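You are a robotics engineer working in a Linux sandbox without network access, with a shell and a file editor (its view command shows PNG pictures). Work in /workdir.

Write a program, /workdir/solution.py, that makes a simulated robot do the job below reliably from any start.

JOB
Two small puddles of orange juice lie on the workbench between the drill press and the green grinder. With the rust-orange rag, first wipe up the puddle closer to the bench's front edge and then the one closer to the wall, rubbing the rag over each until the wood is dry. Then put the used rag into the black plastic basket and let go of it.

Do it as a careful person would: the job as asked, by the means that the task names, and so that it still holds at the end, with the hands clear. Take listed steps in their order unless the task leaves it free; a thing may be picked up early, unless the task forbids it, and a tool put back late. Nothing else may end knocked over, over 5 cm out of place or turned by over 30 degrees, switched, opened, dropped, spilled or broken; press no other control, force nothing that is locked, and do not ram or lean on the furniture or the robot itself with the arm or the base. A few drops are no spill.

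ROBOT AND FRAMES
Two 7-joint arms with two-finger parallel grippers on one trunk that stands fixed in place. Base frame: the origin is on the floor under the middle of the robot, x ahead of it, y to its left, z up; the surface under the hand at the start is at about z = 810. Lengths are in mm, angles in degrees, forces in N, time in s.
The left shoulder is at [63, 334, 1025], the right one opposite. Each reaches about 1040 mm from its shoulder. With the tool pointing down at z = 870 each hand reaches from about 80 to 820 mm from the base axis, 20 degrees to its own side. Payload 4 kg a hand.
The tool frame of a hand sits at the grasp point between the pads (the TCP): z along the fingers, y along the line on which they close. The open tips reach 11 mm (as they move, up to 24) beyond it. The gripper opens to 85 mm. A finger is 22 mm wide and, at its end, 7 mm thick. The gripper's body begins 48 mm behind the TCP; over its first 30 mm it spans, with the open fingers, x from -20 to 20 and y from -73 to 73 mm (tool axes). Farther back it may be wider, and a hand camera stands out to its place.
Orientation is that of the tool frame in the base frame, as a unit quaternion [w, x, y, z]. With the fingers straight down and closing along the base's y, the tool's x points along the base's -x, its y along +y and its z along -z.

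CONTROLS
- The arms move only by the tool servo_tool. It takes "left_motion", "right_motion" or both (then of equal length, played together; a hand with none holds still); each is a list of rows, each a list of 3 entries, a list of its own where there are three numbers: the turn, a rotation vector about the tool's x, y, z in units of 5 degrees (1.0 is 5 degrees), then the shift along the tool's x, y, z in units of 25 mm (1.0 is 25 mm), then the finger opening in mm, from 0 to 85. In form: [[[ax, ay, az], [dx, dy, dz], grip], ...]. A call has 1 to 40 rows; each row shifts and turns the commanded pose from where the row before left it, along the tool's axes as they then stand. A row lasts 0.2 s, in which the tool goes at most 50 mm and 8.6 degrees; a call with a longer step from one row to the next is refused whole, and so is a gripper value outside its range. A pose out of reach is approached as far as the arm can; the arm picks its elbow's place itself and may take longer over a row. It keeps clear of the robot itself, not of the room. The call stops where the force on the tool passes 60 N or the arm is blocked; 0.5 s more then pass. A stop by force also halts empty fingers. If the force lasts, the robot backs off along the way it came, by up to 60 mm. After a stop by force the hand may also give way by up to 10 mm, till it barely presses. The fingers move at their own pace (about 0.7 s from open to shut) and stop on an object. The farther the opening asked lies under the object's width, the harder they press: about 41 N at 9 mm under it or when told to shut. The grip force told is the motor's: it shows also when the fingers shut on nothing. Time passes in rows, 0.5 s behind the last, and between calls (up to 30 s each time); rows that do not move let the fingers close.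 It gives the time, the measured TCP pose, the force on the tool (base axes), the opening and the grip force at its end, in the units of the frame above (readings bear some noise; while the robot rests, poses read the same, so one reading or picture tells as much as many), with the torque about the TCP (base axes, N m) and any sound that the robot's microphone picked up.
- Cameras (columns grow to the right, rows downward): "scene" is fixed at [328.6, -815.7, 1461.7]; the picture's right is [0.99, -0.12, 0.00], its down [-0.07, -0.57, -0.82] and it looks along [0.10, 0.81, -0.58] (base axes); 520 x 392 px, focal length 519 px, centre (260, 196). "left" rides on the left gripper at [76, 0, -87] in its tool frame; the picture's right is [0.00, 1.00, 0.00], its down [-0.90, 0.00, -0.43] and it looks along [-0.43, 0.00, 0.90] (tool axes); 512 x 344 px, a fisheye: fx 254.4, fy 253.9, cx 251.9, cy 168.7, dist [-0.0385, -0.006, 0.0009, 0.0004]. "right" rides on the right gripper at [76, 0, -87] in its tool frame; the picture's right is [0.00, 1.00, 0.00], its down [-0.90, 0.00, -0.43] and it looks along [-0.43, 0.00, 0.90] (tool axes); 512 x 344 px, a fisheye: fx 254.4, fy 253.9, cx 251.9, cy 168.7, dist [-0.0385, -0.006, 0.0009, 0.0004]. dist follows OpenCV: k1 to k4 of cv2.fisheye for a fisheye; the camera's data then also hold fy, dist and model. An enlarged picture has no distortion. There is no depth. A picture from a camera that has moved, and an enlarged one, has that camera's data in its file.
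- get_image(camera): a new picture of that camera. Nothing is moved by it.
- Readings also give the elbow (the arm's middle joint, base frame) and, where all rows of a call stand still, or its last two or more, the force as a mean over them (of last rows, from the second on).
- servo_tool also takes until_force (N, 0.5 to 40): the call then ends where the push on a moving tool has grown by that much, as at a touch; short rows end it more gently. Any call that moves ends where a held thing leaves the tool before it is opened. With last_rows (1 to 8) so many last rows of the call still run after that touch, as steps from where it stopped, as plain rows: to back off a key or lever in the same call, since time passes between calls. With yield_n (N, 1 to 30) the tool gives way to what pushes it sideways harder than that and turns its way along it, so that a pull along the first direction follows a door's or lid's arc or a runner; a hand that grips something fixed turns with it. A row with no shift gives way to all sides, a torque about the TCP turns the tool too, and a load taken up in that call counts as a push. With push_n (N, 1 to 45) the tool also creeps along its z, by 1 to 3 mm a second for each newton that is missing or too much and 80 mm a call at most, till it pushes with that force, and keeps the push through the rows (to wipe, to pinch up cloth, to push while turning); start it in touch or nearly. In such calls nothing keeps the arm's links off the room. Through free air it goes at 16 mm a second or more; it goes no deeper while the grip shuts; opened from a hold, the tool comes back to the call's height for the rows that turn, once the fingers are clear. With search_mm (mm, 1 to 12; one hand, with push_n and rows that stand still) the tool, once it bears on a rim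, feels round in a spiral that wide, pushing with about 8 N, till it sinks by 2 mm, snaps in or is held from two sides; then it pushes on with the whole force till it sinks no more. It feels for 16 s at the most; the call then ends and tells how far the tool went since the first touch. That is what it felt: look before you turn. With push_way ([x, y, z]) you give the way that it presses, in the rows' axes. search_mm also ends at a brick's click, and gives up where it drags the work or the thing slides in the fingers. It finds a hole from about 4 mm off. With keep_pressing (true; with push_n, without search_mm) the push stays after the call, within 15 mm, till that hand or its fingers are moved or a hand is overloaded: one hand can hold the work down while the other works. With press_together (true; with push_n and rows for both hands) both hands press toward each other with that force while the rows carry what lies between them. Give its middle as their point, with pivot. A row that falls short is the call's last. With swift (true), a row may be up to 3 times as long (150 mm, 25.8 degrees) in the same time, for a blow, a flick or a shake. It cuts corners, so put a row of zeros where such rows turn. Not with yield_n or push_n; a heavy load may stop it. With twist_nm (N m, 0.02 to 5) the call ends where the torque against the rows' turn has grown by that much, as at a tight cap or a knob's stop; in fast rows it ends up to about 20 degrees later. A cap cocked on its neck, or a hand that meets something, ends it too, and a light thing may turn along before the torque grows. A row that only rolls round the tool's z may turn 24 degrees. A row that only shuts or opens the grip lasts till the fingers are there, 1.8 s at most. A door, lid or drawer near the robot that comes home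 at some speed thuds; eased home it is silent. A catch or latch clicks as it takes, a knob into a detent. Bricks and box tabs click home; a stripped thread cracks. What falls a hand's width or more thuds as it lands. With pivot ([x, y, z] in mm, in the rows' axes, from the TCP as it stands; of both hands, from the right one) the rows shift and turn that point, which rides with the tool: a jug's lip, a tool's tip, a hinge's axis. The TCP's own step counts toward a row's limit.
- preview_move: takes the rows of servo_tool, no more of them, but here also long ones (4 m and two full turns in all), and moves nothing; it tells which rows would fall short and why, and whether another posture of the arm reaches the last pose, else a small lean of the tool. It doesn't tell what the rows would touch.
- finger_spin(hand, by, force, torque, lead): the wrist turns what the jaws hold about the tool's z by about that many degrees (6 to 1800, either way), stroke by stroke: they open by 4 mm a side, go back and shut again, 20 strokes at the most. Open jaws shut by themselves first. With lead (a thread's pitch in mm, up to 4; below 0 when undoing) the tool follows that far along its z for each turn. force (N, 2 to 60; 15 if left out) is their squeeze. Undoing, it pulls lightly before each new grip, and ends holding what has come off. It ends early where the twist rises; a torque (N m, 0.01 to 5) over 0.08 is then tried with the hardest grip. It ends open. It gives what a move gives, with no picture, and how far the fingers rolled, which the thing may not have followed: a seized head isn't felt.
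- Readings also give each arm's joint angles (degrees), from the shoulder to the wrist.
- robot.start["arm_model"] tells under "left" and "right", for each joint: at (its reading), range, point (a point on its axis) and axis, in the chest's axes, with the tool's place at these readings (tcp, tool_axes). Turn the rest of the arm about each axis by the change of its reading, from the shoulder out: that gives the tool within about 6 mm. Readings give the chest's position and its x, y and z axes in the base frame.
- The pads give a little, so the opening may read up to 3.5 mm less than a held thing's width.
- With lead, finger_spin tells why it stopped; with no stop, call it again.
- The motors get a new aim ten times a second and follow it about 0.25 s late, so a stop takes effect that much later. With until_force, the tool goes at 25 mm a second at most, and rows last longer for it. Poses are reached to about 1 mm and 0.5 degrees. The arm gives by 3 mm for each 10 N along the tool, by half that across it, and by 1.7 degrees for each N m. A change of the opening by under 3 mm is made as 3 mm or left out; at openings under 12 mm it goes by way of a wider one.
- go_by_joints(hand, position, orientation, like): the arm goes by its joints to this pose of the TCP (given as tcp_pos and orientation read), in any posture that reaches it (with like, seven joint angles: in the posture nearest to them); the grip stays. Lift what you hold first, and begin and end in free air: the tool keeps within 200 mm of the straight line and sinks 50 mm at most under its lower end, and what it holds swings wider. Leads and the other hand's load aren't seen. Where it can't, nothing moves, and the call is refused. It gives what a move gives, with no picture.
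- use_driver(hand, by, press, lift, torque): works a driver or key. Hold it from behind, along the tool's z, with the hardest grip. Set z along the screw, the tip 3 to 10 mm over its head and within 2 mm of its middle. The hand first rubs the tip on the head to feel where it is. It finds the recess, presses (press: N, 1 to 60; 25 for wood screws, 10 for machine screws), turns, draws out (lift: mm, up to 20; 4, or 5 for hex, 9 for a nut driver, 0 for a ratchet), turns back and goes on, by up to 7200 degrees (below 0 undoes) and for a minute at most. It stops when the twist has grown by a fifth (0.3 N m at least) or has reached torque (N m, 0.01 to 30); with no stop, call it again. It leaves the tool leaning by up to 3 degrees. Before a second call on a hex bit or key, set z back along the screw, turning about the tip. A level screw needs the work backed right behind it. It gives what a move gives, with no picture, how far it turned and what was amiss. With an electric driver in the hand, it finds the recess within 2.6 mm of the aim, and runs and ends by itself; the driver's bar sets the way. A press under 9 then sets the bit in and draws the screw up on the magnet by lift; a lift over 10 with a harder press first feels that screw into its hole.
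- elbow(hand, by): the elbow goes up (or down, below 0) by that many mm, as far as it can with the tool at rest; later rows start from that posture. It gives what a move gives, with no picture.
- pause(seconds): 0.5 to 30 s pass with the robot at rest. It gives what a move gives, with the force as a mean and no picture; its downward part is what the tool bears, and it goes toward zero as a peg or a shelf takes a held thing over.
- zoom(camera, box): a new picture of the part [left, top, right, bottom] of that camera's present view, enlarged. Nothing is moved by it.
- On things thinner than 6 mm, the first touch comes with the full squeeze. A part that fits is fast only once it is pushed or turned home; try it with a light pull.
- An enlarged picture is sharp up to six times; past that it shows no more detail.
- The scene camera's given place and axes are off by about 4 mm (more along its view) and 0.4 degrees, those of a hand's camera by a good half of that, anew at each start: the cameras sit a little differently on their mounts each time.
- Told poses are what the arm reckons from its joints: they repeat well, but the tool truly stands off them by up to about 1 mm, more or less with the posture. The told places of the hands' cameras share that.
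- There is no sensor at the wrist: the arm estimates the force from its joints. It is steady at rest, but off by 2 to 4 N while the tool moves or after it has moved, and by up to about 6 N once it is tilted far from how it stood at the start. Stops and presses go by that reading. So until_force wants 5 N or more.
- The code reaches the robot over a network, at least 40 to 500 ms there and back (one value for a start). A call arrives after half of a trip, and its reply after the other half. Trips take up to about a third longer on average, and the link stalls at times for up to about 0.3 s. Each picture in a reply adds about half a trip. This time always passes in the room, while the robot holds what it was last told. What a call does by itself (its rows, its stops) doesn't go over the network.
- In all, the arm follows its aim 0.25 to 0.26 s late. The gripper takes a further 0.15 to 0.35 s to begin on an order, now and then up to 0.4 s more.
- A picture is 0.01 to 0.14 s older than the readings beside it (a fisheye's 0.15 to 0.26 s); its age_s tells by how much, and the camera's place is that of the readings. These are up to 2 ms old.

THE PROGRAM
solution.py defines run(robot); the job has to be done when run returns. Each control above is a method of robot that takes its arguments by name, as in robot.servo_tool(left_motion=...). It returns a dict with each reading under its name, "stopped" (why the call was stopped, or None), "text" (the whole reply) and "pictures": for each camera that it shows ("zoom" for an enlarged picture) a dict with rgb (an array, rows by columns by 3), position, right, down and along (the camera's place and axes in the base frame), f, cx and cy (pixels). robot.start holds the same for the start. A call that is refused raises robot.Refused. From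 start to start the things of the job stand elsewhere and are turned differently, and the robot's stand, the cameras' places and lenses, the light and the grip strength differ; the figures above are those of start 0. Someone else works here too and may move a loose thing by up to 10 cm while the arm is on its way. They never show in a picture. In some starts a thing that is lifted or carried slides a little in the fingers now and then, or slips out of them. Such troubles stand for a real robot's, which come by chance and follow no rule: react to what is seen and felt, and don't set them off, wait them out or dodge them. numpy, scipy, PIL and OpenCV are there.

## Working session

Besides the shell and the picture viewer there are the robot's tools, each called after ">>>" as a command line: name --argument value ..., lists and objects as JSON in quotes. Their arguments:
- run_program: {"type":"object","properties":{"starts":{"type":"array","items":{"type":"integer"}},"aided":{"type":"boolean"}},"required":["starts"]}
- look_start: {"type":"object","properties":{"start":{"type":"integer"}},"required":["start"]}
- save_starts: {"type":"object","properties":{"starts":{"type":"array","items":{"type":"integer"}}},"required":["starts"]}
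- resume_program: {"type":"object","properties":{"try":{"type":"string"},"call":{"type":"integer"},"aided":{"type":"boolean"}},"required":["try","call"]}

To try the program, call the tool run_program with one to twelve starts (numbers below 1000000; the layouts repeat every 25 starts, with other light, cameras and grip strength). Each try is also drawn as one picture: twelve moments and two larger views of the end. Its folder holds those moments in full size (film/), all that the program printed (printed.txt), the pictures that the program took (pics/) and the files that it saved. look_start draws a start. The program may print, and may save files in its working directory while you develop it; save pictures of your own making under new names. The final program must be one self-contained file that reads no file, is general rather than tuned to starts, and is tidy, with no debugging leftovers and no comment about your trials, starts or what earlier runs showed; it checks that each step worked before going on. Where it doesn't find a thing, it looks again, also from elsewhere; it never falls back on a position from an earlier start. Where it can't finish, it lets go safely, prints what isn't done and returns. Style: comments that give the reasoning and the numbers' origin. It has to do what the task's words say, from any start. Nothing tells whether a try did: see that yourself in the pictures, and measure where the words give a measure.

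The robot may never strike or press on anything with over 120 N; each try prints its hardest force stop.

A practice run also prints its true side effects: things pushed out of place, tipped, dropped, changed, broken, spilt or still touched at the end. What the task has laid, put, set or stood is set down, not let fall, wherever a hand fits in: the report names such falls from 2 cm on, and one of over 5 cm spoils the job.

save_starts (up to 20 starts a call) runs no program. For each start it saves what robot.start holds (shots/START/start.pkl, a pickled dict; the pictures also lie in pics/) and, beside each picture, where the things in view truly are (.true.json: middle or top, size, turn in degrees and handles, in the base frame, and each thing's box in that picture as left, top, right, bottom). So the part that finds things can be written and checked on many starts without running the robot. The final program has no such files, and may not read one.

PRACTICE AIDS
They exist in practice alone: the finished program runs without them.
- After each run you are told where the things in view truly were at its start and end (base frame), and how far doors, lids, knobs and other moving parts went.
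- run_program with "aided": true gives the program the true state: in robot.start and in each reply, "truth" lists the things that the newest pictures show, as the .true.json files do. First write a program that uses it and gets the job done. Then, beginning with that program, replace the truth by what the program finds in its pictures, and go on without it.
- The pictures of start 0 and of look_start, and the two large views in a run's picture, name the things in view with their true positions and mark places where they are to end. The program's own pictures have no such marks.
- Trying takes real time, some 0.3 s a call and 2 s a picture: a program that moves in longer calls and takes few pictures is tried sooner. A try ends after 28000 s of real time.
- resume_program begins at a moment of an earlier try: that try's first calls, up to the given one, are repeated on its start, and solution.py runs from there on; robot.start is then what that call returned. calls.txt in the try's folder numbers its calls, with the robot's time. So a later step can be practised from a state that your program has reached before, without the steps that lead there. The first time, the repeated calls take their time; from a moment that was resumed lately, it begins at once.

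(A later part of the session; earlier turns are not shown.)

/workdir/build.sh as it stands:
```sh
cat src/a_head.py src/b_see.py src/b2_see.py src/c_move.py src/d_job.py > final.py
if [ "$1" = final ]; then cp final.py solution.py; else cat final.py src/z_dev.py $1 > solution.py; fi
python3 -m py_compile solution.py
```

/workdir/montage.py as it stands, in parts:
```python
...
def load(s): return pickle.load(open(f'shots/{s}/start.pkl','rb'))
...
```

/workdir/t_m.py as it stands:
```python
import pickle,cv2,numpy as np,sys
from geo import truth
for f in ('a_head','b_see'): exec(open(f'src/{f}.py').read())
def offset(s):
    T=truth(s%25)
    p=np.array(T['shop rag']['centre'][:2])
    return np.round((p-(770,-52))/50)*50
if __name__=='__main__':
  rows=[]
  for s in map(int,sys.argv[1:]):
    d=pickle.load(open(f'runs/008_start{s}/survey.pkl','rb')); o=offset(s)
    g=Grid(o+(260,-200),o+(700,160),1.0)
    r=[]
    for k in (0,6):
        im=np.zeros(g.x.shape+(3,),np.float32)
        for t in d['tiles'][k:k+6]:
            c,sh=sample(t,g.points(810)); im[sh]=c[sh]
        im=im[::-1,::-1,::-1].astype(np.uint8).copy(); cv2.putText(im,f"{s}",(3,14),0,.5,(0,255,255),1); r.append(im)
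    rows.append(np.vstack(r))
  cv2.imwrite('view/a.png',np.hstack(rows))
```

View /workdir/view/z.png

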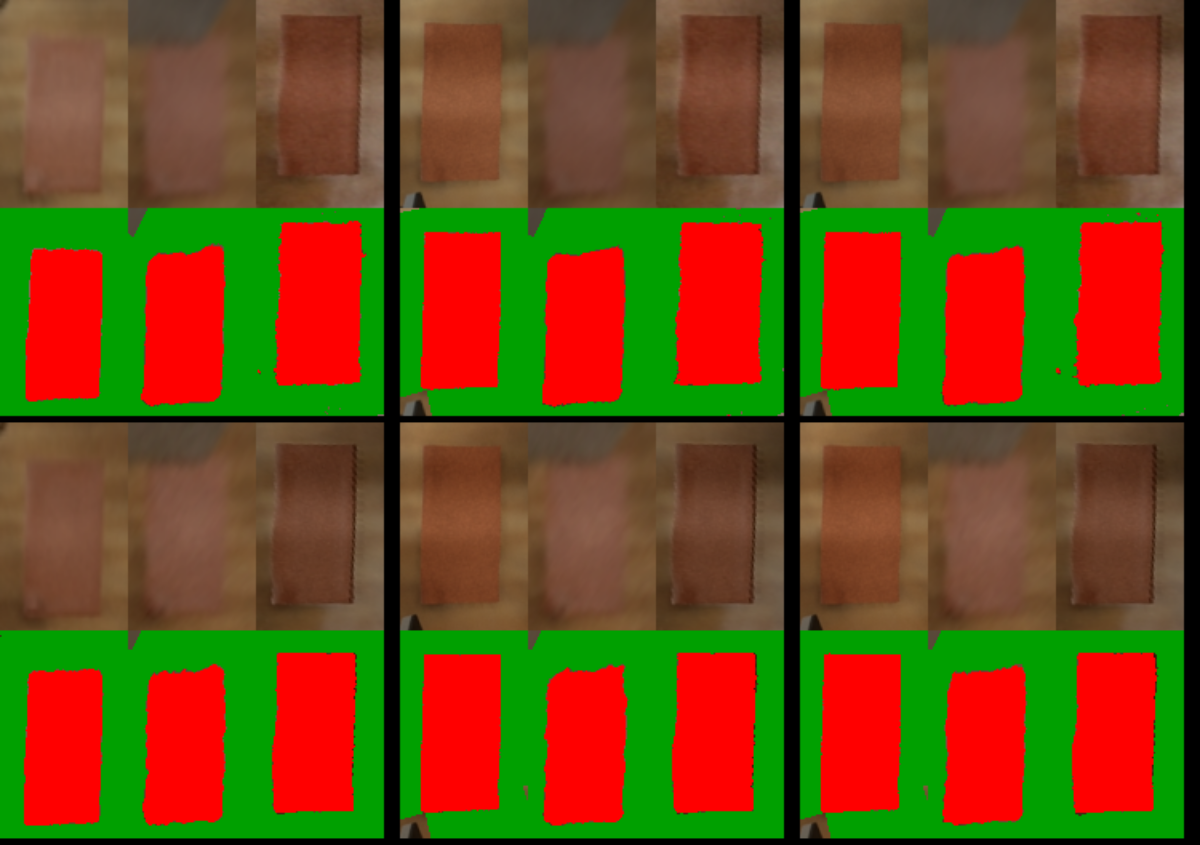

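>>> run_program --starts '[41000,42002,43003,44006,45007,46011,47012,48014,49017,50018,51020,52022]'

```text
start 41000: the program ran to its end; ended at 122 s after 80 calls; force stops 0; side effects: none; picture: runs/025_start41000/film.png
truly, at the start (base frame, mm): shop rag middle [770.0, -52.0, 811.0], its own corners [[871.0, -101.0, 811.0], [869.0, -101.0, 813.0], [671.0, -96.0, 812.0], [671.0, -99.0, 811.0]], 52% lying open; plastic basket middle [388.0, -218.0, 855.0], turned -103.0 degrees; wire wheel middle [490.0, -325.0, 970.0], turned to 0.0 degrees (shut 0.0, open 360.0); drill press chuck middle [590.0, 230.0, 1207.0], turned to 0.0 degrees (shut 0.0, open 360.0); drill press quill middle [590.0, 230.0, 1307.0], slid to -0.0 (shut 0.0, open 70.0); drill press feed lever middle [640.0, 126.0, 1370.0], turned to -0.0 degrees (shut 0.0, open 120.0); aluminium spacer middle [380.0, 240.0, 820.0], turned -90.0 degrees; bench grinder switch middle [400.0, -460.0, 853.0], turned to -0.0 degrees (shut 0.0, open 50.0); pine cleat middle [380.0, 350.0, 820.0], turned -90.0 degrees; angle bracket middle [702.0, -250.0, 835.0], turned -90.0 degrees
truly, at the end (base frame, mm): shop rag middle [390.0, -216.0, 827.0], its own corners [[376.0, -213.0, 815.0], [387.0, -202.0, 817.0], [411.0, -295.0, 815.0], [417.0, -290.0, 815.0]], 19% lying open; plastic basket middle [388.0, -218.0, 855.0], turned -103.0 degrees; wire wheel middle [490.0, -325.0, 970.0], turned to 0.0 degrees (shut 0.0, open 360.0); drill press guard middle [456.0, 230.0, 1300.0], turned to 85.0 degrees (shut 0.0, open 85.0); bench grinder switch middle [400.0, -460.0, 853.0], turned to -0.0 degrees (shut 0.0, open 50.0); drill press chuck middle [590.0, 230.0, 1207.0], turned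 to 0.0 degrees (shut 0.0, open 360.0); aluminium spacer middle [380.0, 240.0, 820.0], turned -90.0 degrees; drill press quill middle [590.0, 230.0, 1307.0], slid to -0.0 (shut 0.0, open 70.0); pine cleat middle [380.0, 350.0, 820.0], turned -90.0 degrees; angle bracket middle [702.0, -250.0, 835.0], turned -90.0 degrees; buffing wheel middle [490.0, -635.0, 970.0], turned to 0.0 degrees (shut 0.0, open 360.0)
truly, parts that move: wire wheel turns from 0 (shut) to 360 (open) degrees: 0 at the start, 0 to 0 on the way, 0 at the end; drill press chuck turns from 0 (shut) to 360 (open) degrees: 0 at the start, 0 to 0 on the way, 0 at the end; drill press quill slides from 0 (shut) to 70 (open) mm: -0 at the start, -0 to -0 on the way, -0 at the end; drill press feed lever turns from 0 (shut) to 120 (open) degrees: -0 at the start, -0 to -0 on the way, -0 at the end; bench grinder switch turns from 0 (shut) to 50 (open) degrees: -0 at the start, -0 to -0 on the way, -0 at the end; drill press guard turns from 0 (shut) to 85 (open) degrees: 85 at the start, 85 to 85 on the way, 85 at the end; buffing wheel turns from 0 (shut) to 360 (open) degrees: 0 at the start, 0 to 0 on the way, 0 at the end
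The wood is dry and the rag is in the basket.

start 42002: the program ran to its end; ended at 190 s after 139 calls; force stops 0; side effects: none; picture: runs/025_start42002/film.png
truly, at the start (base frame, mm): shop rag middle [870.0, -2.0, 811.0], its own corners [[971.0, -51.0, 811.0], [969.0, -51.0, 813.0], [771.0, -46.0, 812.0], [771.0, -49.0, 811.0]], 52% lying open; plastic basket middle [419.0, -71.0, 855.0], turned 1.0 degrees; wire wheel middle [590.0, -275.0, 970.0], turned to 0.0 degrees (shut 0.0, open 360.0); drill press chuck middle [690.0, 280.0, 1207.0], turned to 0.0 degrees (shut 0.0, open 360.0); drill press quill middle [690.0, 280.0, 1307.0], slid to -0.0 (shut 0.0, open 70.0); aluminium spacer middle [480.0, 290.0, 820.0], turned -90.0 degrees; bench grinder switch middle [500.0, -410.0, 853.0], turned to -0.0 degrees (shut 0.0, open 50.0); drill press feed lever middle [740.0, 176.0, 1370.0], turned to -0.0 degrees (shut 0.0, open 120.0); pine cleat middle [480.0, 400.0, 820.0], turned -90.0 degrees
truly, at the end (base frame, mm): shop rag middle [416.0, -66.0, 828.0], its own corners [[400.0, -74.0, 815.0], [443.0, -107.0, 815.0], [354.0, -77.0, 817.0], [350.0, -81.0, 815.0]], 19% lying open; plastic basket middle [419.0, -71.0, 855.0], turned 1.0 degrees; drill press guard middle [556.0, 280.0, 1300.0], turned to 85.0 degrees (shut 0.0, open 85.0); wire wheel middle [590.0, -275.0, 970.0], turned to 0.0 degrees (shut 0.0, open 360.0); drill press chuck middle [690.0, 280.0, 1207.0], turned to 0.0 degrees (shut 0.0, open 360.0); aluminium spacer middle [480.0, 290.0, 820.0], turned -90.0 degrees; drill press quill middle [690.0, 280.0, 1307.0], slid to -0.0 (shut 0.0, open 70.0); pine cleat middle [480.0, 400.0, 820.0], turned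 -90.0 degrees; bench grinder switch middle [500.0, -410.0, 853.0], turned to -0.0 degrees (shut 0.0, open 50.0)
truly, parts that move: wire wheel turns from 0 (shut) to 360 (open) degrees: 0 at the start, 0 to 0 on the way, 0 at the end; drill press chuck turns from 0 (shut) to 360 (open) degrees: 0 at the start, 0 to 0 on the way, 0 at the end; drill press quill slides from 0 (shut) to 70 (open) mm: -0 at the start, -0 to -0 on the way, -0 at the end; bench grinder switch turns from 0 (shut) to 50 (open) degrees: -0 at the start, -0 to -0 on the way, -0 at the end; drill press feed lever turns from 0 (shut) to 120 (open) degrees: -0 at the start, -0 to -0 on the way, -0 at the end; drill press guard turns from 0 (shut) to 85 (open) degrees: 85 at the start, 85 to 85 on the way, 85 at the end
Again: the rag is no longer where I aimed
Not done: get the wood at [650.   2.] quite dry

start 43003: the program ran to its end; ended at 149 s after 80 calls; force stops 0; side effects: none; picture: runs/025_start43003/film.png
truly, at the start (base frame, mm): shop rag middle [870.0, -52.0, 811.0], its own corners [[971.0, -101.0, 811.0], [969.0, -101.0, 813.0], [771.0, -96.0, 812.0], [771.0, -99.0, 811.0]], 52% lying open; plastic basket middle [427.0, -208.0, 855.0], turned 126.0 degrees; drill press chuck middle [690.0, 230.0, 1207.0], turned to 0.0 degrees (shut 0.0, open 360.0); wire wheel middle [590.0, -325.0, 970.0], turned to 0.0 degrees (shut 0.0, open 360.0); drill press quill middle [690.0, 230.0, 1307.0], slid to -0.0 (shut 0.0, open 70.0); aluminium spacer middle [480.0, 240.0, 820.0], turned -90.0 degrees; pine cleat middle [480.0, 350.0, 820.0], turned -90.0 degrees; bench grinder switch middle [500.0, -460.0, 853.0], turned to -0.0 degrees (shut 0.0,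 open 50.0); drill press feed lever middle [740.0, 126.0, 1370.0], turned to -0.0 degrees (shut 0.0, open 120.0)
truly, at the end (base frame, mm): shop rag middle [432.0, -207.0, 827.0], its own corners [[414.0, -227.0, 815.0], [419.0, -228.0, 816.0], [356.0, -173.0, 815.0], [381.0, -170.0, 815.0]], 20% lying open; plastic basket middle [427.0, -208.0, 855.0], turned 126.0 degrees; wire wheel middle [590.0, -325.0, 970.0], turned to 0.0 degrees (shut 0.0, open 360.0); drill press guard middle [556.0, 230.0, 1300.0], turned to 85.0 degrees (shut 0.0, open 85.0); drill press chuck middle [690.0, 230.0, 1207.0], turned to 0.0 degrees (shut 0.0, open 360.0); bench grinder switch middle [500.0, -460.0, 853.0], turned to -0.0 degrees (shut 0.0, open 50.0); drill press quill middle [690.0, 230.0, 1307.0], slid to -0.0 (shut 0.0, open 70.0); aluminium spacer middle [480.0, 240.0, 820.0], turned -90.0 degrees; pine cleat middle [480.0, 350.0, 820.0], turned -90.0 degrees
truly, parts that move: drill press chuck turns from 0 (shut) to 360 (open) degrees: 0 at the start, 0 to 0 on the way, 0 at the end; wire wheel turns from 0 (shut) to 360 (open) degrees: 0 at the start, 0 to 0 on the way, 0 at the end; drill press quill slides from 0 (shut) to 70 (open) mm: -0 at the start, -0 to -0 on the way, -0 at the end; bench grinder switch turns from 0 (shut) to 50 (open) degrees: -0 at the start, -0 to -0 on the way, -0 at the end; drill press feed lever turns from 0 (shut) to 120 (open) degrees: -0 at the start, -0 to -0 on the way, -0 at the end; drill press guard turns from 0 (shut) to 85 (open) degrees: 85 at the start, 85 to 85 on the way, 85 at the end
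The wood is dry and the rag is in the basket.

start 44006: the program ran to its end; ended at 118 s after 80 calls; force stops 0; side effects: none; picture: runs/025_start44006/film.png
truly, at the start (base frame, mm): shop rag middle [770.0, -2.0, 811.0], its own corners [[871.0, -51.0, 811.0], [869.0, -51.0, 813.0], [671.0, -46.0, 812.0], [671.0, -49.0, 811.0]], 52% lying open; plastic basket middle [448.0, -135.0, 855.0], turned -179.0 degrees; wire wheel middle [490.0, -275.0, 970.0], turned to 0.0 degrees (shut 0.0, open 360.0); drill press guard middle [456.0, 280.0, 1300.0], turned to 85.0 degrees (shut 0.0, open 85.0); drill press chuck middle [590.0, 280.0, 1207.0], turned to 0.0 degrees (shut 0.0, open 360.0); drill press quill middle [590.0, 280.0, 1307.0], slid to -0.0 (shut 0.0, open 70.0); drill press feed lever middle [640.0, 176.0, 1370.0], turned to -0.0 degrees (shut 0.0, open 120.0); bench grinder switch middle [400.0, -410.0, 853.0], turned to -0.0 degrees (shut 0.0, open 50.0); aluminium spacer middle [380.0, 290.0, 820.0], turned -90.0 degrees; pine cleat middle [380.0, 400.0, 820.0], turned -90.0 degrees; buffing wheel middle [490.0, -585.0, 970.0], turned to 0.0 degrees (shut 0.0, open 360.0)
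truly, at the end (base frame, mm): shop rag middle [444.0, -130.0, 826.0], its own corners [[450.0, -148.0, 815.0], [453.0, -153.0, 815.0], [367.0, -127.0, 815.0], [365.0, -148.0, 815.0]], 19% lying open; plastic basket middle [448.0, -135.0, 855.0], turned -179.0 degrees; wire wheel middle [490.0, -275.0, 970.0], turned to 0.0 degrees (shut 0.0, open 360.0); drill press guard middle [456.0, 280.0, 1300.0], turned to 85.0 degrees (shut 0.0, open 85.0); drill press chuck middle [590.0, 280.0, 1207.0], turned to 0.0 degrees (shut 0.0, open 360.0); drill press quill middle [590.0, 280.0, 1307.0], slid to -0.0 (shut 0.0, open 70.0); aluminium spacer middle [380.0, 290.0, 820.0], turned -90.0 degrees; pine cleat middle [380.0, 400.0, 820.0], turned -90.0 degrees; angle bracket middle [750.0, -200.0, 835.0], turned -90.0 degrees
truly, parts that move: wire wheel turns from 0 (shut) to 360 (open) degrees: 0 at the start, 0 to 0 on the way, 0 at the end; drill press guard turns from 0 (shut) to 85 (open) degrees: 85 at the start, 85 to 85 on the way, 85 at the end; drill press chuck turns from 0 (shut) to 360 (open) degrees: 0 at the start, 0 to 0 on the way, 0 at the end; drill press quill slides from 0 (shut) to 70 (open) mm: -0 at the start, -0 to -0 on the way, -0 at the end; drill press feed lever turns from 0 (shut) to 120 (open) degrees: -0 at the start, -0 to -0 on the way, -0 at the end; bench grinder switch turns from 0 (shut) to 50 (open) degrees: -0 at the start, -0 to -0 on the way, -0 at the end; buffing wheel turns from 0 (shut) to 360 (open) degrees: 0 at the start, 0 to 0 on the way, 0 at the end
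The wood is dry and the rag is in the basket.

start 45007: the program ran to its end; ended at 116 s after 80 calls; force stops 0; side effects: none; picture: runs/025_start45007/film.png
truly, at the start (base frame, mm): shop rag middle [870.0, -52.0, 811.0], its own corners [[971.0, -101.0, 811.0], [969.0, -101.0, 813.0], [771.0, -96.0, 812.0], [771.0, -99.0, 811.0]], 52% lying open; plastic basket middle [437.0, -183.0, 855.0], turned 141.0 degrees; drill press guard middle [556.0, 230.0, 1300.0], turned to 85.0 degrees (shut 0.0, open 85.0); drill press chuck middle [690.0, 230.0, 1207.0], turned to 0.0 degrees (shut 0.0, open 360.0); aluminium spacer middle [480.0, 240.0, 820.0], turned -90.0 degrees; drill press quill middle [690.0, 230.0, 1307.0], slid to -0.0 (shut 0.0, open 70.0); pine cleat middle [480.0, 350.0, 820.0], turned -90.0 degrees; wire wheel middle [590.0, -325.0, 970.0], turned to 0.0 degrees (shut 0.0, open 360.0); drill press feed lever middle [740.0, 126.0, 1370.0], turned to -0.0 degrees (shut 0.0, open 120.0)
truly, at the end (base frame, mm): shop rag middle [426.0, -192.0, 826.0], its own corners [[419.0, -197.0, 816.0], [419.0, -198.0, 815.0], [362.0, -204.0, 816.0], [364.0, -205.0, 815.0]], 22% lying open; plastic basket middle [437.0, -183.0, 855.0], turned 141.0 degrees; wire wheel middle [590.0, -325.0, 970.0], turned to 0.0 degrees (shut 0.0, open 360.0); drill press guard middle [556.0, 230.0, 1300.0], turned to 85.0 degrees (shut 0.0, open 85.0); drill press chuck middle [690.0, 230.0, 1207.0], turned to 0.0 degrees (shut 0.0, open 360.0); bench grinder switch middle [500.0, -460.0, 853.0], turned to -0.0 degrees (shut 0.0, open 50.0); drill press quill middle [690.0, 230.0, 1307.0], slid to -0.0 (shut 0.0, open 70.0); aluminium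 spacer middle [480.0, 240.0, 820.0], turned -90.0 degrees; pine cleat middle [480.0, 350.0, 820.0], turned -90.0 degrees
truly, parts that move: drill press guard turns from 0 (shut) to 85 (open) degrees: 85 at the start, 85 to 85 on the way, 85 at the end; drill press chuck turns from 0 (shut) to 360 (open) degrees: 0 at the start, 0 to 0 on the way, 0 at the end; drill press quill slides from 0 (shut) to 70 (open) mm: -0 at the start, -0 to -0 on the way, -0 at the end; wire wheel turns from 0 (shut) to 360 (open) degrees: 0 at the start, 0 to 0 on the way, 0 at the end; drill press feed lever turns from 0 (shut) to 120 (open) degrees: -0 at the start, -0 to -0 on the way, -0 at the end; bench grinder switch turns from 0 (shut) to 50 (open) degrees: -0 at the start, -0 to -0 on the way, -0 at the end
The wood is dry and the rag is in the basket.

start 46011: the program ran to its end; ended at 139 s after 80 calls; force stops 0; side effects: none; picture: runs/025_start46011/film.png
truly, at the start (base frame, mm): shop rag middle [820.0, -2.0, 811.0], its own corners [[921.0, -51.0, 811.0], [919.0, -51.0, 813.0], [721.0, -46.0, 812.0], [721.0, -49.0, 811.0]], 52% lying open; plastic basket middle [344.0, -241.0, 855.0], turned 91.0 degrees; drill press guard middle [506.0, 280.0, 1300.0], turned to 85.0 degrees (shut 0.0, open 85.0); drill press chuck middle [640.0, 280.0, 1207.0], turned to 0.0 degrees (shut 0.0, open 360.0); drill press quill middle [640.0, 280.0, 1307.0], slid to -0.0 (shut 0.0, open 70.0); wire wheel middle [540.0, -275.0, 970.0], turned to 0.0 degrees (shut 0.0, open 360.0); aluminium spacer middle [430.0, 290.0, 820.0], turned -90.0 degrees; drill press feed lever middle [690.0, 176.0, 1370.0], turned to -0.0 degrees (shut 0.0, open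 120.0); pine cleat middle [430.0, 400.0, 820.0], turned -90.0 degrees; bench grinder switch middle [450.0, -410.0, 853.0], turned to -0.0 degrees (shut 0.0, open 50.0)
truly, at the end (base frame, mm): shop rag middle [336.0, -247.0, 828.0], its own corners [[370.0, -238.0, 817.0], [371.0, -239.0, 816.0], [341.0, -327.0, 821.0], [356.0, -318.0, 819.0]], 17% lying open; plastic basket middle [344.0, -241.0, 855.0], turned 91.0 degrees; wire wheel middle [540.0, -275.0, 970.0], turned to 0.0 degrees (shut 0.0, open 360.0); drill press guard middle [506.0, 280.0, 1300.0], turned to 85.0 degrees (shut 0.0, open 85.0); bench grinder switch middle [450.0, -410.0, 853.0], turned to -0.0 degrees (shut 0.0, open 50.0); drill press chuck middle [640.0, 280.0, 1207.0], turned to 0.0 degrees (shut 0.0, open 360.0); drill press quill middle [640.0, 280.0, 1307.0], slid to -0.0 (shut 0.0, open 70.0); aluminium spacer middle [430.0, 290.0, 820.0], turned -90.0 degrees; pine cleat middle [430.0, 400.0, 820.0], turned -90.0 degrees; buffing wheel middle [540.0, -585.0, 970.0], turned to 0.0 degrees (shut 0.0, open 360.0)
truly, parts that move: drill press guard turns from 0 (shut) to 85 (open) degrees: 85 at the start, 85 to 85 on the way, 85 at the end; drill press chuck turns from 0 (shut) to 360 (open) degrees: 0 at the start, 0 to 0 on the way, 0 at the end; drill press quill slides from 0 (shut) to 70 (open) mm: -0 at the start, -0 to -0 on the way, -0 at the end; wire wheel turns from 0 (shut) to 360 (open) degrees: 0 at the start, 0 to 0 on the way, 0 at the end; drill press feed lever turns from 0 (shut) to 120 (open) degrees: -0 at the start, -0 to -0 on the way, -0 at the end; bench grinder switch turns from 0 (shut) to 50 (open) degrees: -0 at the start, -0 to -0 on the way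, -0 at the end; buffing wheel turns from 0 (shut) to 360 (open) degrees: 0 at the start, 0 to 0 on the way, 0 at the end
The wood is dry and the rag is in the basket.

start 47012: the program ran to its end; ended at 120 s after 80 calls; force stops 0; side effects: none; picture: runs/025_start47012/film.png
truly, at the start (base frame, mm): shop rag middle [820.0, -52.0, 811.0], its own corners [[921.0, -101.0, 811.0], [919.0, -101.0, 813.0], [721.0, -96.0, 812.0], [721.0, -99.0, 811.0]], 52% lying open; plastic basket middle [401.0, -112.0, 855.0], turned -108.0 degrees; drill press guard middle [506.0, 230.0, 1300.0], turned to 85.0 degrees (shut 0.0, open 85.0); drill press chuck middle [640.0, 230.0, 1207.0], turned to 0.0 degrees (shut 0.0, open 360.0); drill press quill middle [640.0, 230.0, 1307.0], slid to -0.0 (shut 0.0, open 70.0); wire wheel middle [540.0, -325.0, 970.0], turned to 0.0 degrees (shut 0.0, open 360.0); drill press feed lever middle [690.0, 126.0, 1370.0], turned to -0.0 degrees (shut 0.0, open 120.0); aluminium spacer middle [430.0, 240.0, 820.0], turned -90.0 degrees
truly, at the end (base frame, mm): shop rag middle [388.0, -112.0, 830.0], its own corners [[392.0, -139.0, 820.0], [373.0, -111.0, 822.0], [346.0, -72.0, 817.0], [347.0, -86.0, 815.0]], 18% lying open; plastic basket middle [401.0, -112.0, 855.0], turned -108.0 degrees; drill press guard middle [506.0, 230.0, 1300.0], turned to 85.0 degrees (shut 0.0, open 85.0); wire wheel middle [540.0, -325.0, 970.0], turned to 0.0 degrees (shut 0.0, open 360.0); drill press chuck middle [640.0, 230.0, 1207.0], turned to 0.0 degrees (shut 0.0, open 360.0); drill press quill middle [640.0, 230.0, 1307.0], slid to -0.0 (shut 0.0, open 70.0); aluminium spacer middle [430.0, 240.0, 820.0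], turned -90.0 degrees; pine cleat middle [430.0, 350.0, 820.0], turned -90.0 degrees; bench grinder switch middle [450.0, -460.0, 853.0], turned to -0.0 degrees (shut 0.0, open 50.0); angle bracket middle [746.0, -250.0, 835.0], turned -90.0 degrees
truly, parts that move: drill press guard turns from 0 (shut) to 85 (open) degrees: 85 at the start, 85 to 85 on the way, 85 at the end; drill press chuck turns from 0 (shut) to 360 (open) degrees: 0 at the start, 0 to 0 on the way, 0 at the end; drill press quill slides from 0 (shut) to 70 (open) mm: -0 at the start, -0 to -0 on the way, -0 at the end; wire wheel turns from 0 (shut) to 360 (open) degrees: 0 at the start, 0 to 0 on the way, 0 at the end; drill press feed lever turns from 0 (shut) to 120 (open) degrees: -0 at the start, -0 to -0 on the way, -0 at the end; bench grinder switch turns from 0 (shut) to 50 (open) degrees: -0 at the start, -0 to -0 on the way, -0 at the end
The wood is dry and the rag is in the basket.

start 48014: the program ran to its end; ended at 165 s after 96 calls; force stops 0; side effects: none; picture: runs/025_start48014/film.png
truly, at the start (base frame, mm): shop rag middle [870.0, 48.0, 811.0], its own corners [[971.0, -1.0, 811.0], [969.0, -1.0, 813.0], [771.0, 4.0, 812.0], [771.0, 1.0, 811.0]], 52% lying open; plastic basket middle [415.0, -13.0, 855.0], turned -102.0 degrees; drill press guard middle [556.0, 330.0, 1300.0], turned to 85.0 degrees (shut 0.0, open 85.0); wire wheel middle [590.0, -225.0, 970.0], turned to 0.0 degrees (shut 0.0, open 360.0); drill press chuck middle [690.0, 330.0, 1207.0], turned to 0.0 degrees (shut 0.0, open 360.0); drill press quill middle [690.0, 330.0, 1307.0], slid to -0.0 (shut 0.0, open 70.0); bench grinder switch middle [500.0, -360.0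, 853.0], turned to -0.0 degrees (shut 0.0, open 50.0); aluminium spacer middle [480.0, 340.0, 820.0], turned -90.0 degrees; drill press feed lever middle [740.0, 226.0, 1370.0], turned to -0.0 degrees (shut 0.0, open 120.0)
truly, at the end (base frame, mm): shop rag middle [413.0, -19.0, 828.0], its own corners [[423.0, -11.0, 815.0], [434.0, -19.0, 815.0], [429.0, -56.0, 815.0], [431.0, -46.0, 816.0]], 19% lying open; plastic basket middle [415.0, -13.0, 855.0], turned -103.0 degrees; wire wheel middle [590.0, -225.0, 970.0], turned to 0.0 degrees (shut 0.0, open 360.0); bench grinder switch middle [500.0, -360.0, 853.0], turned to -0.0 degrees (shut 0.0, open 50.0); drill press guard middle [556.0, 330.0, 1300.0], turned to 85.0 degrees (shut 0.0, open 85.0); aluminium spacer middle [480.0, 340.0, 820.0], turned -90.0 degrees
truly, parts that move: drill press guard turns from 0 (shut) to 85 (open) degrees: 85 at the start, 85 to 85 on the way, 85 at the end; wire wheel turns from 0 (shut) to 360 (open) degrees: 0 at the start, 0 to 0 on the way, 0 at the end; drill press chuck turns from 0 (shut) to 360 (open) degrees: 0 at the start, 0 to 0 on the way, 0 at the end; drill press quill slides from 0 (shut) to 70 (open) mm: -0 at the start, -0 to -0 on the way, -0 at the end; bench grinder switch turns from 0 (shut) to 50 (open) degrees: -0 at the start, -0 to -0 on the way, -0 at the end; drill press feed lever turns from 0 (shut) to 120 (open) degrees: -0 at the start, -0 to -0 on the way, -0 at the end
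Again: the right hand didn't arrive (stopped in row 3 (left hand): the arm was blocked (arm near the other arm); the commanded pose is now the measured one)
The wood is dry and the rag is in the basket.

start 49017: the program ran to its end; ended at 149 s after 80 calls; force stops 0; side effects: none; picture: runs/025_start49017/film.png
truly, at the start (base frame, mm): shop rag middle [820.0, -2.0, 811.0], its own corners [[921.0, -51.0, 811.0], [919.0, -51.0, 813.0], [721.0, -46.0, 812.0], [721.0, -49.0, 811.0]], 52% lying open; plastic basket middle [402.0, -112.0, 855.0], turned 146.0 degrees; wire wheel middle [540.0, -275.0, 970.0], turned to 0.0 degrees (shut 0.0, open 360.0); drill press chuck middle [640.0, 280.0, 1207.0], turned to 0.0 degrees (shut 0.0, open 360.0); drill press quill middle [640.0, 280.0, 1307.0], slid to -0.0 (shut 0.0, open 70.0); bench grinder switch middle [450.0, -410.0, 853.0], turned to -0.0 degrees (shut 0.0, open 50.0); drill press feed lever middle [690.0, 176.0, 1370.0], turned to -0.0 degrees (shut 0.0, open 120.0); buffing wheel middle [540.0, -585.0, 970.0], turned to 0.0 degrees (shut 0.0, open 360.0); aluminium spacer middle [430.0, 290.0, 820.0], turned -90.0 degrees
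truly, at the end (base frame, mm): shop rag middle [393.0, -110.0, 828.0], its own corners [[400.0, -122.0, 815.0], [394.0, -136.0, 816.0], [321.0, -87.0, 815.0], [352.0, -101.0, 817.0]], 18% lying open; plastic basket middle [402.0, -112.0, 855.0], turned 146.0 degrees; wire wheel middle [540.0, -275.0, 970.0], turned to 0.0 degrees (shut 0.0, open 360.0); drill press guard middle [506.0, 280.0, 1300.0], turned to 85.0 degrees (shut 0.0, open 85.0); drill press chuck middle [640.0, 280.0, 1207.0], turned to 0.0 degrees (shut 0.0, open 360.0); drill press quill middle [640.0, 280.0, 1307.0], slid to -0.0 (shut 0.0, open 70.0); aluminium spacer middle [430.0, 290.0, 820.0], turned -90.0 degrees; bench grinder switch middle [450.0, -410.0, 853.0], turned to -0.0 degrees (shut 0.0, open 50.0); pine cleat middle [430.0, 400.0, 820.0], turned -90.0 degrees
truly, parts that move: wire wheel turns from 0 (shut) to 360 (open) degrees: 0 at the start, 0 to 0 on the way, 0 at the end; drill press chuck turns from 0 (shut) to 360 (open) degrees: 0 at the start, 0 to 0 on the way, 0 at the end; drill press quill slides from 0 (shut) to 70 (open) mm: -0 at the start, -0 to -0 on the way, -0 at the end; bench grinder switch turns from 0 (shut) to 50 (open) degrees: -0 at the start, -0 to -0 on the way, -0 at the end; drill press feed lever turns from 0 (shut) to 120 (open) degrees: -0 at the start, -0 to -0 on the way, -0 at the end; buffing wheel turns from 0 (shut) to 360 (open) degrees: 0 at the start, 0 to 0 on the way, 0 at the end; drill press guard turns from 0 (shut) to 85 (open) degrees: 85 at the start, 85 to 85 on the way, 85 at the end
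The wood is dry and the rag is in the basket.

start 50018: the program ran to its end; ended at 160 s after 80 calls; force stops 0; side effects: none; picture: runs/025_start50018/film.png
truly, at the start (base frame, mm): shop rag middle [770.0, 48.0, 811.0], its own corners [[871.0, -1.0, 811.0], [869.0, -1.0, 813.0], [671.0, 4.0, 812.0], [671.0, 1.0, 811.0]], 52% lying open; plastic basket middle [338.0, -267.0, 855.0], turned 63.0 degrees; wire wheel middle [490.0, -225.0, 970.0], turned to 0.0 degrees (shut 0.0, open 360.0); drill press guard middle [456.0, 330.0, 1300.0], turned to 85.0 degrees (shut 0.0, open 85.0); drill press chuck middle [590.0, 330.0, 1207.0], turned to 0.0 degrees (shut 0.0, open 360.0); drill press quill middle [590.0, 330.0, 1307.0], slid to -0.0 (shut 0.0, open 70.0); bench grinder switch middle [400.0, -360.0, 853.0], turned to -0.0 degrees (shut 0.0, open 50.0); drill press feed lever middle [640.0, 226.0, 1370.0], turned to -0.0 degrees (shut 0.0, open 120.0); buffing wheel middle [490.0, -535.0, 970.0], turned to 0.0 degrees (shut 0.0, open 360.0); angle bracket middle [712.0, -150.0, 835.0], turned -90.0 degrees; aluminium spacer middle [380.0, 340.0, 820.0], turned -90.0 degrees
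truly, at the end (base frame, mm): shop rag middle [336.0, -269.0, 831.0], its own corners [[355.0, -252.0, 815.0], [353.0, -271.0, 815.0], [324.0, -340.0, 815.0], [337.0, -324.0, 815.0]], 16% lying open; plastic basket middle [338.0, -267.0, 855.0], turned 63.0 degrees; wire wheel middle [490.0, -225.0, 970.0], turned to 0.0 degrees (shut 0.0, open 360.0); drill press guard middle [456.0, 330.0, 1300.0], turned to 85.0 degrees (shut 0.0, open 85.0); bench grinder switch middle [400.0, -360.0, 853.0], turned to -0.0 degrees (shut 0.0, open 50.0); buffing wheel middle [490.0, -535.0, 970.0], turned to 0.0 degrees (shut 0.0, open 360.0); drill press chuck middle [590.0, 330.0, 1207.0], turned to 0.0 degrees (shut 0.0, open 360.0); drill press quill middle [590.0, 330.0, 1307.0], slid to -0.0 (shut 0.0, open 70.0); aluminium spacer middle [380.0, 340.0, 820.0], turned -90.0 degrees; pine cleat middle [380.0, 450.0, 820.0], turned -90.0 degrees; brass door knob middle [310.0, -640.0, 857.0], turned 0.0 degrees
truly, parts that move: wire wheel turns from 0 (shut) to 360 (open) degrees: 0 at the start, 0 to 0 on the way, 0 at the end; drill press guard turns from 0 (shut) to 85 (open) degrees: 85 at the start, 85 to 85 on the way, 85 at the end; drill press chuck turns from 0 (shut) to 360 (open) degrees: 0 at the start, 0 to 0 on the way, 0 at the end; drill press quill slides from 0 (shut) to 70 (open) mm: -0 at the start, -0 to -0 on the way, -0 at the end; bench grinder switch turns from 0 (shut) to 50 (open) degrees: -0 at the start, -0 to -0 on the way, -0 at the end; drill press feed lever turns from 0 (shut) to 120 (open) degrees: -0 at the start, -0 to -0 on the way, -0 at the end; buffing wheel turns from 0 (shut) to 360 (open) degrees: 0 at the start, 0 to 0 on the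 way, 0 at the end
The wood is dry and the rag is in the basket.

start 51020: the program ran to its end; ended at 118 s after 80 calls; force stops 0; side effects: none; picture: runs/025_start51020/film.png
truly, at the start (base frame, mm): shop rag middle [820.0, -2.0, 811.0], its own corners [[921.0, -51.0, 811.0], [919.0, -51.0, 813.0], [721.0, -46.0, 812.0], [721.0, -49.0, 811.0]], 52% lying open; plastic basket middle [400.0, -173.0, 855.0], turned 157.0 degrees; drill press guard middle [506.0, 280.0, 1300.0], turned to 85.0 degrees (shut 0.0, open 85.0); wire wheel middle [540.0, -275.0, 970.0], turned to 0.0 degrees (shut 0.0, open 360.0); drill press switch middle [570.0, 305.0, 1373.0], turned to -0.0 degrees (shut 0.0, open 50.0); drill press chuck middle [640.0, 280.0, 1207.0], turned to 0.0 degrees (shut 0.0, open 360.0); drill press quill middle [640.0, 280.0, 1307.0], slid to -0.0 (shut 0.0, open 70.0); bench grinder switch middle [450.0, -410.0, 853.0], turned to -0.0 degrees (shut 0.0, open 50.0); drill press feed lever middle [690.0, 176.0, 1370.0], turned to -0.0 degrees (shut 0.0, open 120.0); aluminium spacer middle [430.0, 290.0, 820.0], turned -90.0 degrees; angle bracket middle [746.0, -200.0, 835.0], turned -90.0 degrees
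truly, at the end (base frame, mm): shop rag middle [410.0, -173.0, 827.0], its own corners [[419.0, -163.0, 815.0], [411.0, -162.0, 816.0], [473.0, -179.0, 817.0], [484.0, -187.0, 815.0]], 19% lying open; plastic basket middle [400.0, -173.0, 855.0], turned 157.0 degrees; wire wheel middle [540.0, -275.0, 970.0], turned to 0.0 degrees (shut 0.0, open 360.0); drill press guard middle [506.0, 280.0, 1300.0], turned to 85.0 degrees (shut 0.0, open 85.0); bench grinder switch middle [450.0, -410.0, 853.0], turned to -0.0 degrees (shut 0.0, open 50.0); drill press switch middle [570.0, 305.0, 1373.0], turned to -0.0 degrees (shut 0.0, open 50.0); drill press chuck middle [640.0, 280.0, 1207.0], turned to 0.0 degrees (shut 0.0, open 360.0); drill press quill middle [640.0, 280.0, 1307.0], slid to -0.0 (shut 0.0, open 70.0); aluminium spacer middle [430.0, 290.0, 820.0], turned -90.0 degrees; pine cleat middle [430.0, 400.0, 820.0], turned -90.0 degrees; angle bracket middle [746.0, -200.0, 835.0], turned -90.0 degrees; buffing wheel middle [540.0, -585.0, 970.0], turned to 0.0 degrees (shut 0.0, open 360.0)
truly, parts that move: drill press guard turns from 0 (shut) to 85 (open) degrees: 85 at the start, 85 to 85 on the way, 85 at the end; wire wheel turns from 0 (shut) to 360 (open) degrees: 0 at the start, 0 to 0 on the way, 0 at the end; drill press switch turns from 0 (shut) to 50 (open) degrees: -0 at the start, -0 to -0 on the way, -0 at the end; drill press chuck turns from 0 (shut) to 360 (open) degrees: 0 at the start, 0 to 0 on the way, 0 at the end; drill press quill slides from 0 (shut) to 70 (open) mm: -0 at the start, -0 to -0 on the way, -0 at the end; bench grinder switch turns from 0 (shut) to 50 (open) degrees: -0 at the start, -0 to -0 on the way, -0 at the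 end; drill press feed lever turns from 0 (shut) to 120 (open) degrees: -0 at the start, -0 to -0 on the way, -0 at the end; buffing wheel turns from 0 (shut) to 360 (open) degrees: 0 at the start, 0 to 0 on the way, 0 at the end
The wood is dry and the rag is in the basket.

start 52022: the program ran to its end; ended at 121 s after 80 calls; force stops 0; side effects: none; picture: runs/025_start52022/film.png
truly, at the start (base frame, mm): shop rag middle [820.0, 48.0, 811.0], its own corners [[921.0, -1.0, 811.0], [919.0, -1.0, 813.0], [721.0, 4.0, 812.0], [721.0, 1.0, 811.0]], 52% lying open; plastic basket middle [372.0, -14.0, 855.0], turned 99.0 degrees; wire wheel middle [540.0, -225.0, 970.0], turned to 0.0 degrees (shut 0.0, open 360.0); drill press guard middle [506.0, 330.0, 1300.0], turned to 85.0 degrees (shut 0.0, open 85.0); bench grinder switch middle [450.0, -360.0, 853.0], turned to -0.0 degrees (shut 0.0, open 50.0); drill press chuck middle [640.0, 330.0, 1207.0], turned to 0.0 degrees (shut 0.0, open 360.0); drill press quill middle [640.0, 330.0, 1307.0], slid to -0.0 (shut 0.0, open 70.0); angle bracket middle [742.0, -150.0, 835.0], turned -90.0 degrees; drill press feed lever middle [690.0, 226.0, 1370.0], turned to -0.0 degrees (shut 0.0, open 120.0); aluminium spacer middle [430.0, 340.0, 820.0], turned -90.0 degrees; buffing wheel middle [540.0, -535.0, 970.0], turned to 0.0 degrees (shut 0.0, open 360.0)
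truly, at the end (base frame, mm): shop rag middle [373.0, -13.0, 829.0], its own corners [[383.0, 4.0, 825.0], [414.0, 9.0, 815.0], [389.0, -49.0, 815.0], [390.0, -41.0, 818.0]], 17% lying open; plastic basket middle [372.0, -14.0, 855.0], turned 99.0 degrees; drill press guard middle [506.0, 330.0, 1300.0], turned to 85.0 degrees (shut 0.0, open 85.0); wire wheel middle [540.0, -225.0, 970.0], turned to 0.0 degrees (shut 0.0, open 360.0); drill press chuck middle [640.0, 330.0, 1207.0], turned to 0.0 degrees (shut 0.0, open 360.0); drill press quill middle [640.0, 330.0, 1307.0], slid to -0.0 (shut 0.0, open 70.0); aluminium spacer middle [430.0, 340.0, 820.0], turned -90.0 degrees; pine cleat middle [430.0, 450.0, 820.0], turned -90.0 degrees; bench grinder switch middle [450.0, -360.0, 853.0], turned to -0.0 degrees (shut 0.0, open 50.0)
truly, parts that move: wire wheel turns from 0 (shut) to 360 (open) degrees: 0 at the start, 0 to 0 on the way, 0 at the end; drill press guard turns from 0 (shut) to 85 (open) degrees: 85 at the start, 85 to 85 on the way, 85 at the end; bench grinder switch turns from 0 (shut) to 50 (open) degrees: -0 at the start, -0 to -0 on the way, -0 at the end; drill press chuck turns from 0 (shut) to 360 (open) degrees: 0 at the start, 0 to 0 on the way, 0 at the end; drill press quill slides from 0 (shut) to 70 (open) mm: -0 at the start, -0 to -0 on the way, -0 at the end; drill press feed lever turns from 0 (shut) to 120 (open) degrees: -0 at the start, -0 to -0 on the way, -0 at the end; buffing wheel turns from 0 (shut) to 360 (open) degrees: 0 at the start, 0 to 0 on the way, 0 at the end
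The wood is dry and the rag is in the basket.
```

```bash
cd /workdir && python3 t_x.py 025_start42002:1 025_start42002:0; cut -c1-220 runs/025_start48014/calls.txt | sed -n 55,100p
```

```text
025_start42002:1 [(718, 681), (749, 522), (835, 778), (932, 668)]
025_start42002:0 [(0, 0)]
55 88.0 s get_image
56 90.7 s servo_tool
57 99.5 s servo_tool
58 102.2 s servo_tool
59 105.9 s servo_tool
60 106.1 s get_image
61 106.5 s zoom
62 109.0 s servo_tool
63 109.2 s get_image
64 109.6 s get_image
65 112.2 s servo_tool
66 112.4 s get_image
67 112.8 s get_image
68 115.5 s servo_tool
69 122.5 s servo_tool
70 127.5 s servo_tool
71 127.7 s get_image
72 128.1 s get_image
73 130.5 s servo_tool
74 130.8 s get_image
75 131.2 s get_image
76 133.8 s servo_tool
77 140.8 s servo_tool
78 144.0 s servo_tool
79 144.3 s get_image
80 144.7 s zoom
81 145.2 s get_image
82 145.6 s get_image
83 149.1 s servo_tool
84 149.3 s get_image
85 149.7 s get_image
86 153.1 s servo_tool
87 153.4 s get_image
88 153.8 s get_image
89 156.1 s servo_tool
90 157.9 s servo_tool
91 159.9 s servo_tool
92 162.2 s servo_tool
93 163.9 s servo_tool
94 164.2 s get_image
95 164.6 s get_image
96 165.0 s get_image
```

View /workdir/view/x.png

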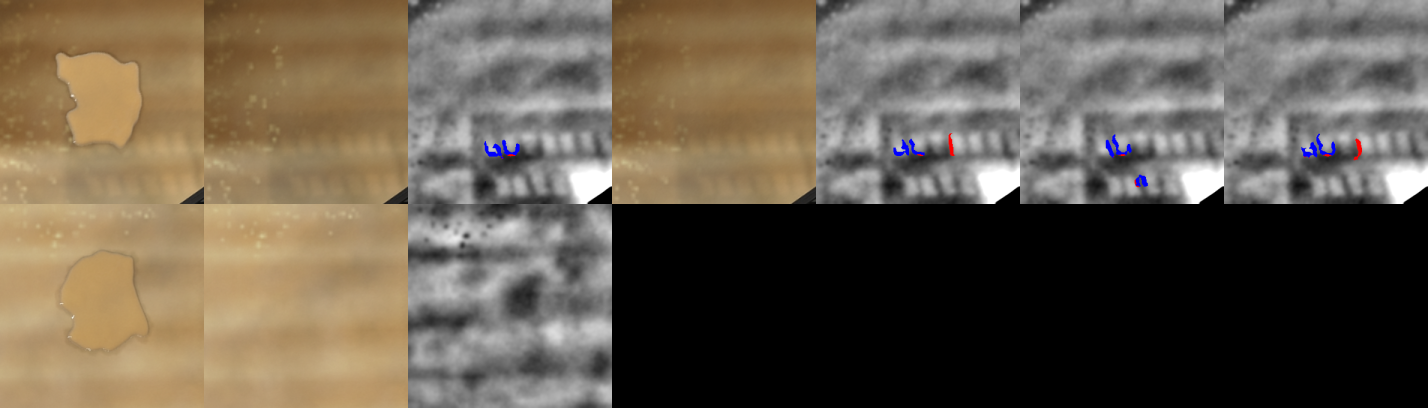

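View /workdir/runs/025_start48014/film.png

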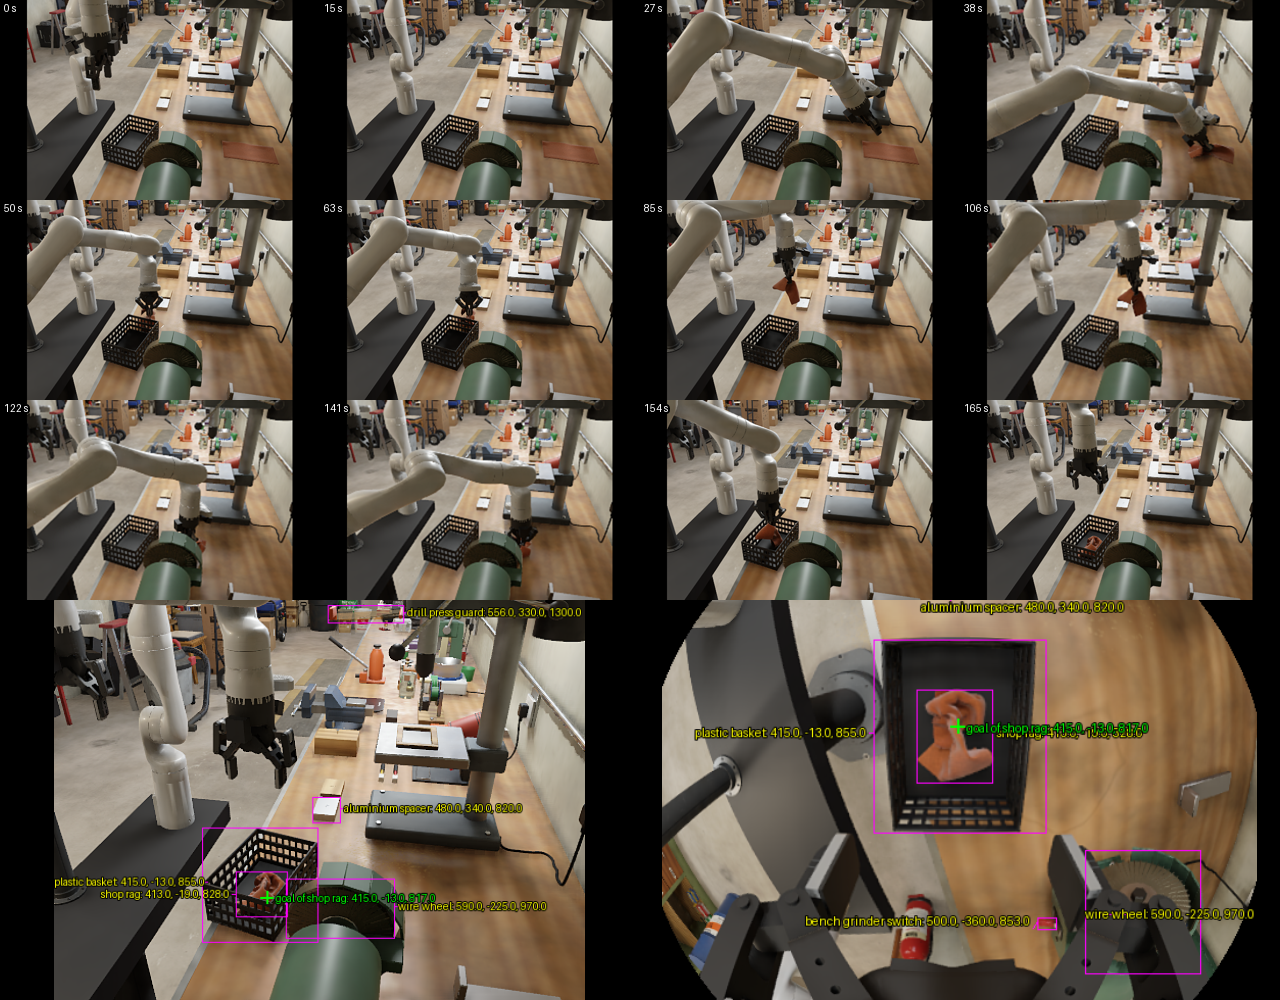

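```bash
cd /workdir && cp solution.py sol_v24.py && sh build.sh && sed -n 36,56p runs/025_start48014/calls.txt | tr '\n' ';'; python3 - <<'EOF'
import glob,json
for f in sorted(glob.glob('runs/025_start48014/pics/*_left.json')):
    p=json.load(open(f)); print(f[-13:-5],[round(v) for v in p['position']],end='; ')
EOF
cat kin.py | head -40
```

```text
36 49.8 s get_image;37 50.1 s get_image;38 52.7 s servo_tool;39 54.6 s servo_tool;40 57.6 s servo_tool;41 59.4 s servo_tool;42 59.7 s get_image;43 60.1 s get_image;44 62.7 s servo_tool;45 62.9 s get_image;46 63.3 s get_image;47 65.9 s servo_tool;48 74.9 s servo_tool;49 78.6 s servo_tool;50 84.1 s servo_tool;51 84.4 s get_image;52 84.8 s get_image;53 87.3 s servo_tool;54 87.5 s get_image;55 88.0 s get_image;56 90.7 s servo_tool;000_left [264, 162, 1269]; 005_left [83, 81, 1256]; 009_left [83, 81, 1256]; 018_left [83, 81, 1256]; 022_left [83, 81, 1256]; 025_left [83, 81, 1256]; 029_left [83, 81, 1256]; 037_left [83, 81, 1256]; 040_left [83, 81, 1256]; 047_left [83, 81, 1256]; 050_left [83, 81, 1256]; 058_left [83, 81, 1256]; 061_left [83, 81, 1256]; 069_left [83, 81, 1256]; 072_left [83, 81, 1256]; 075_left [83, 81, 1256]; 081_left [83, 81, 1256]; 084_left [83, 81, 1256]; 090_left [83, 81, 1256]; 092_left [83, 81, 1256]; 095_left [83, 81, 1256]; 098_left [83, 81, 1256]; 107_left [83, 81, 1256]; from t_m import *
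from geo import load
exec(open('src/c_move.py').read())
def fk(m,q):
    R=Rotation.identity(); t=np.zeros(3); pts=[];ax=[]
    for pt,axis,at,a in zip(m['point'],m['axis'],m['at'],q):
        p=R.apply(pt)+t; u=R.apply(axis); pts.append(p); ax.append(u)
        r=Rotation.from_rotvec(u*np.radians(a-at)); R=r*R; t=r.apply(t-p)+p
    return R.apply(m['tcp'])+t+[0,0,1025], R*Rotation.from_matrix(np.array(m['tool_axes']).T), np.array(pts)+[0,0,1025], np.array(ax)
def track(m,q,a,b,n=25):
    q=np.array(q,float)
    for p in np.linspace(a,b,n):
        for _ in range(3):
            t,R,P,A=fk(m,q); J=np.vstack([np.cross(A,t-P).T/300,A.T])
            e=np.r_[(p[:3]-t)/300,(rotation(p)*R.inv()).as_rotvec()]
            q+=np.degrees(J.T@np.linalg.solve(J@J.T+1e-4*np.eye(6),e))
    return q
```

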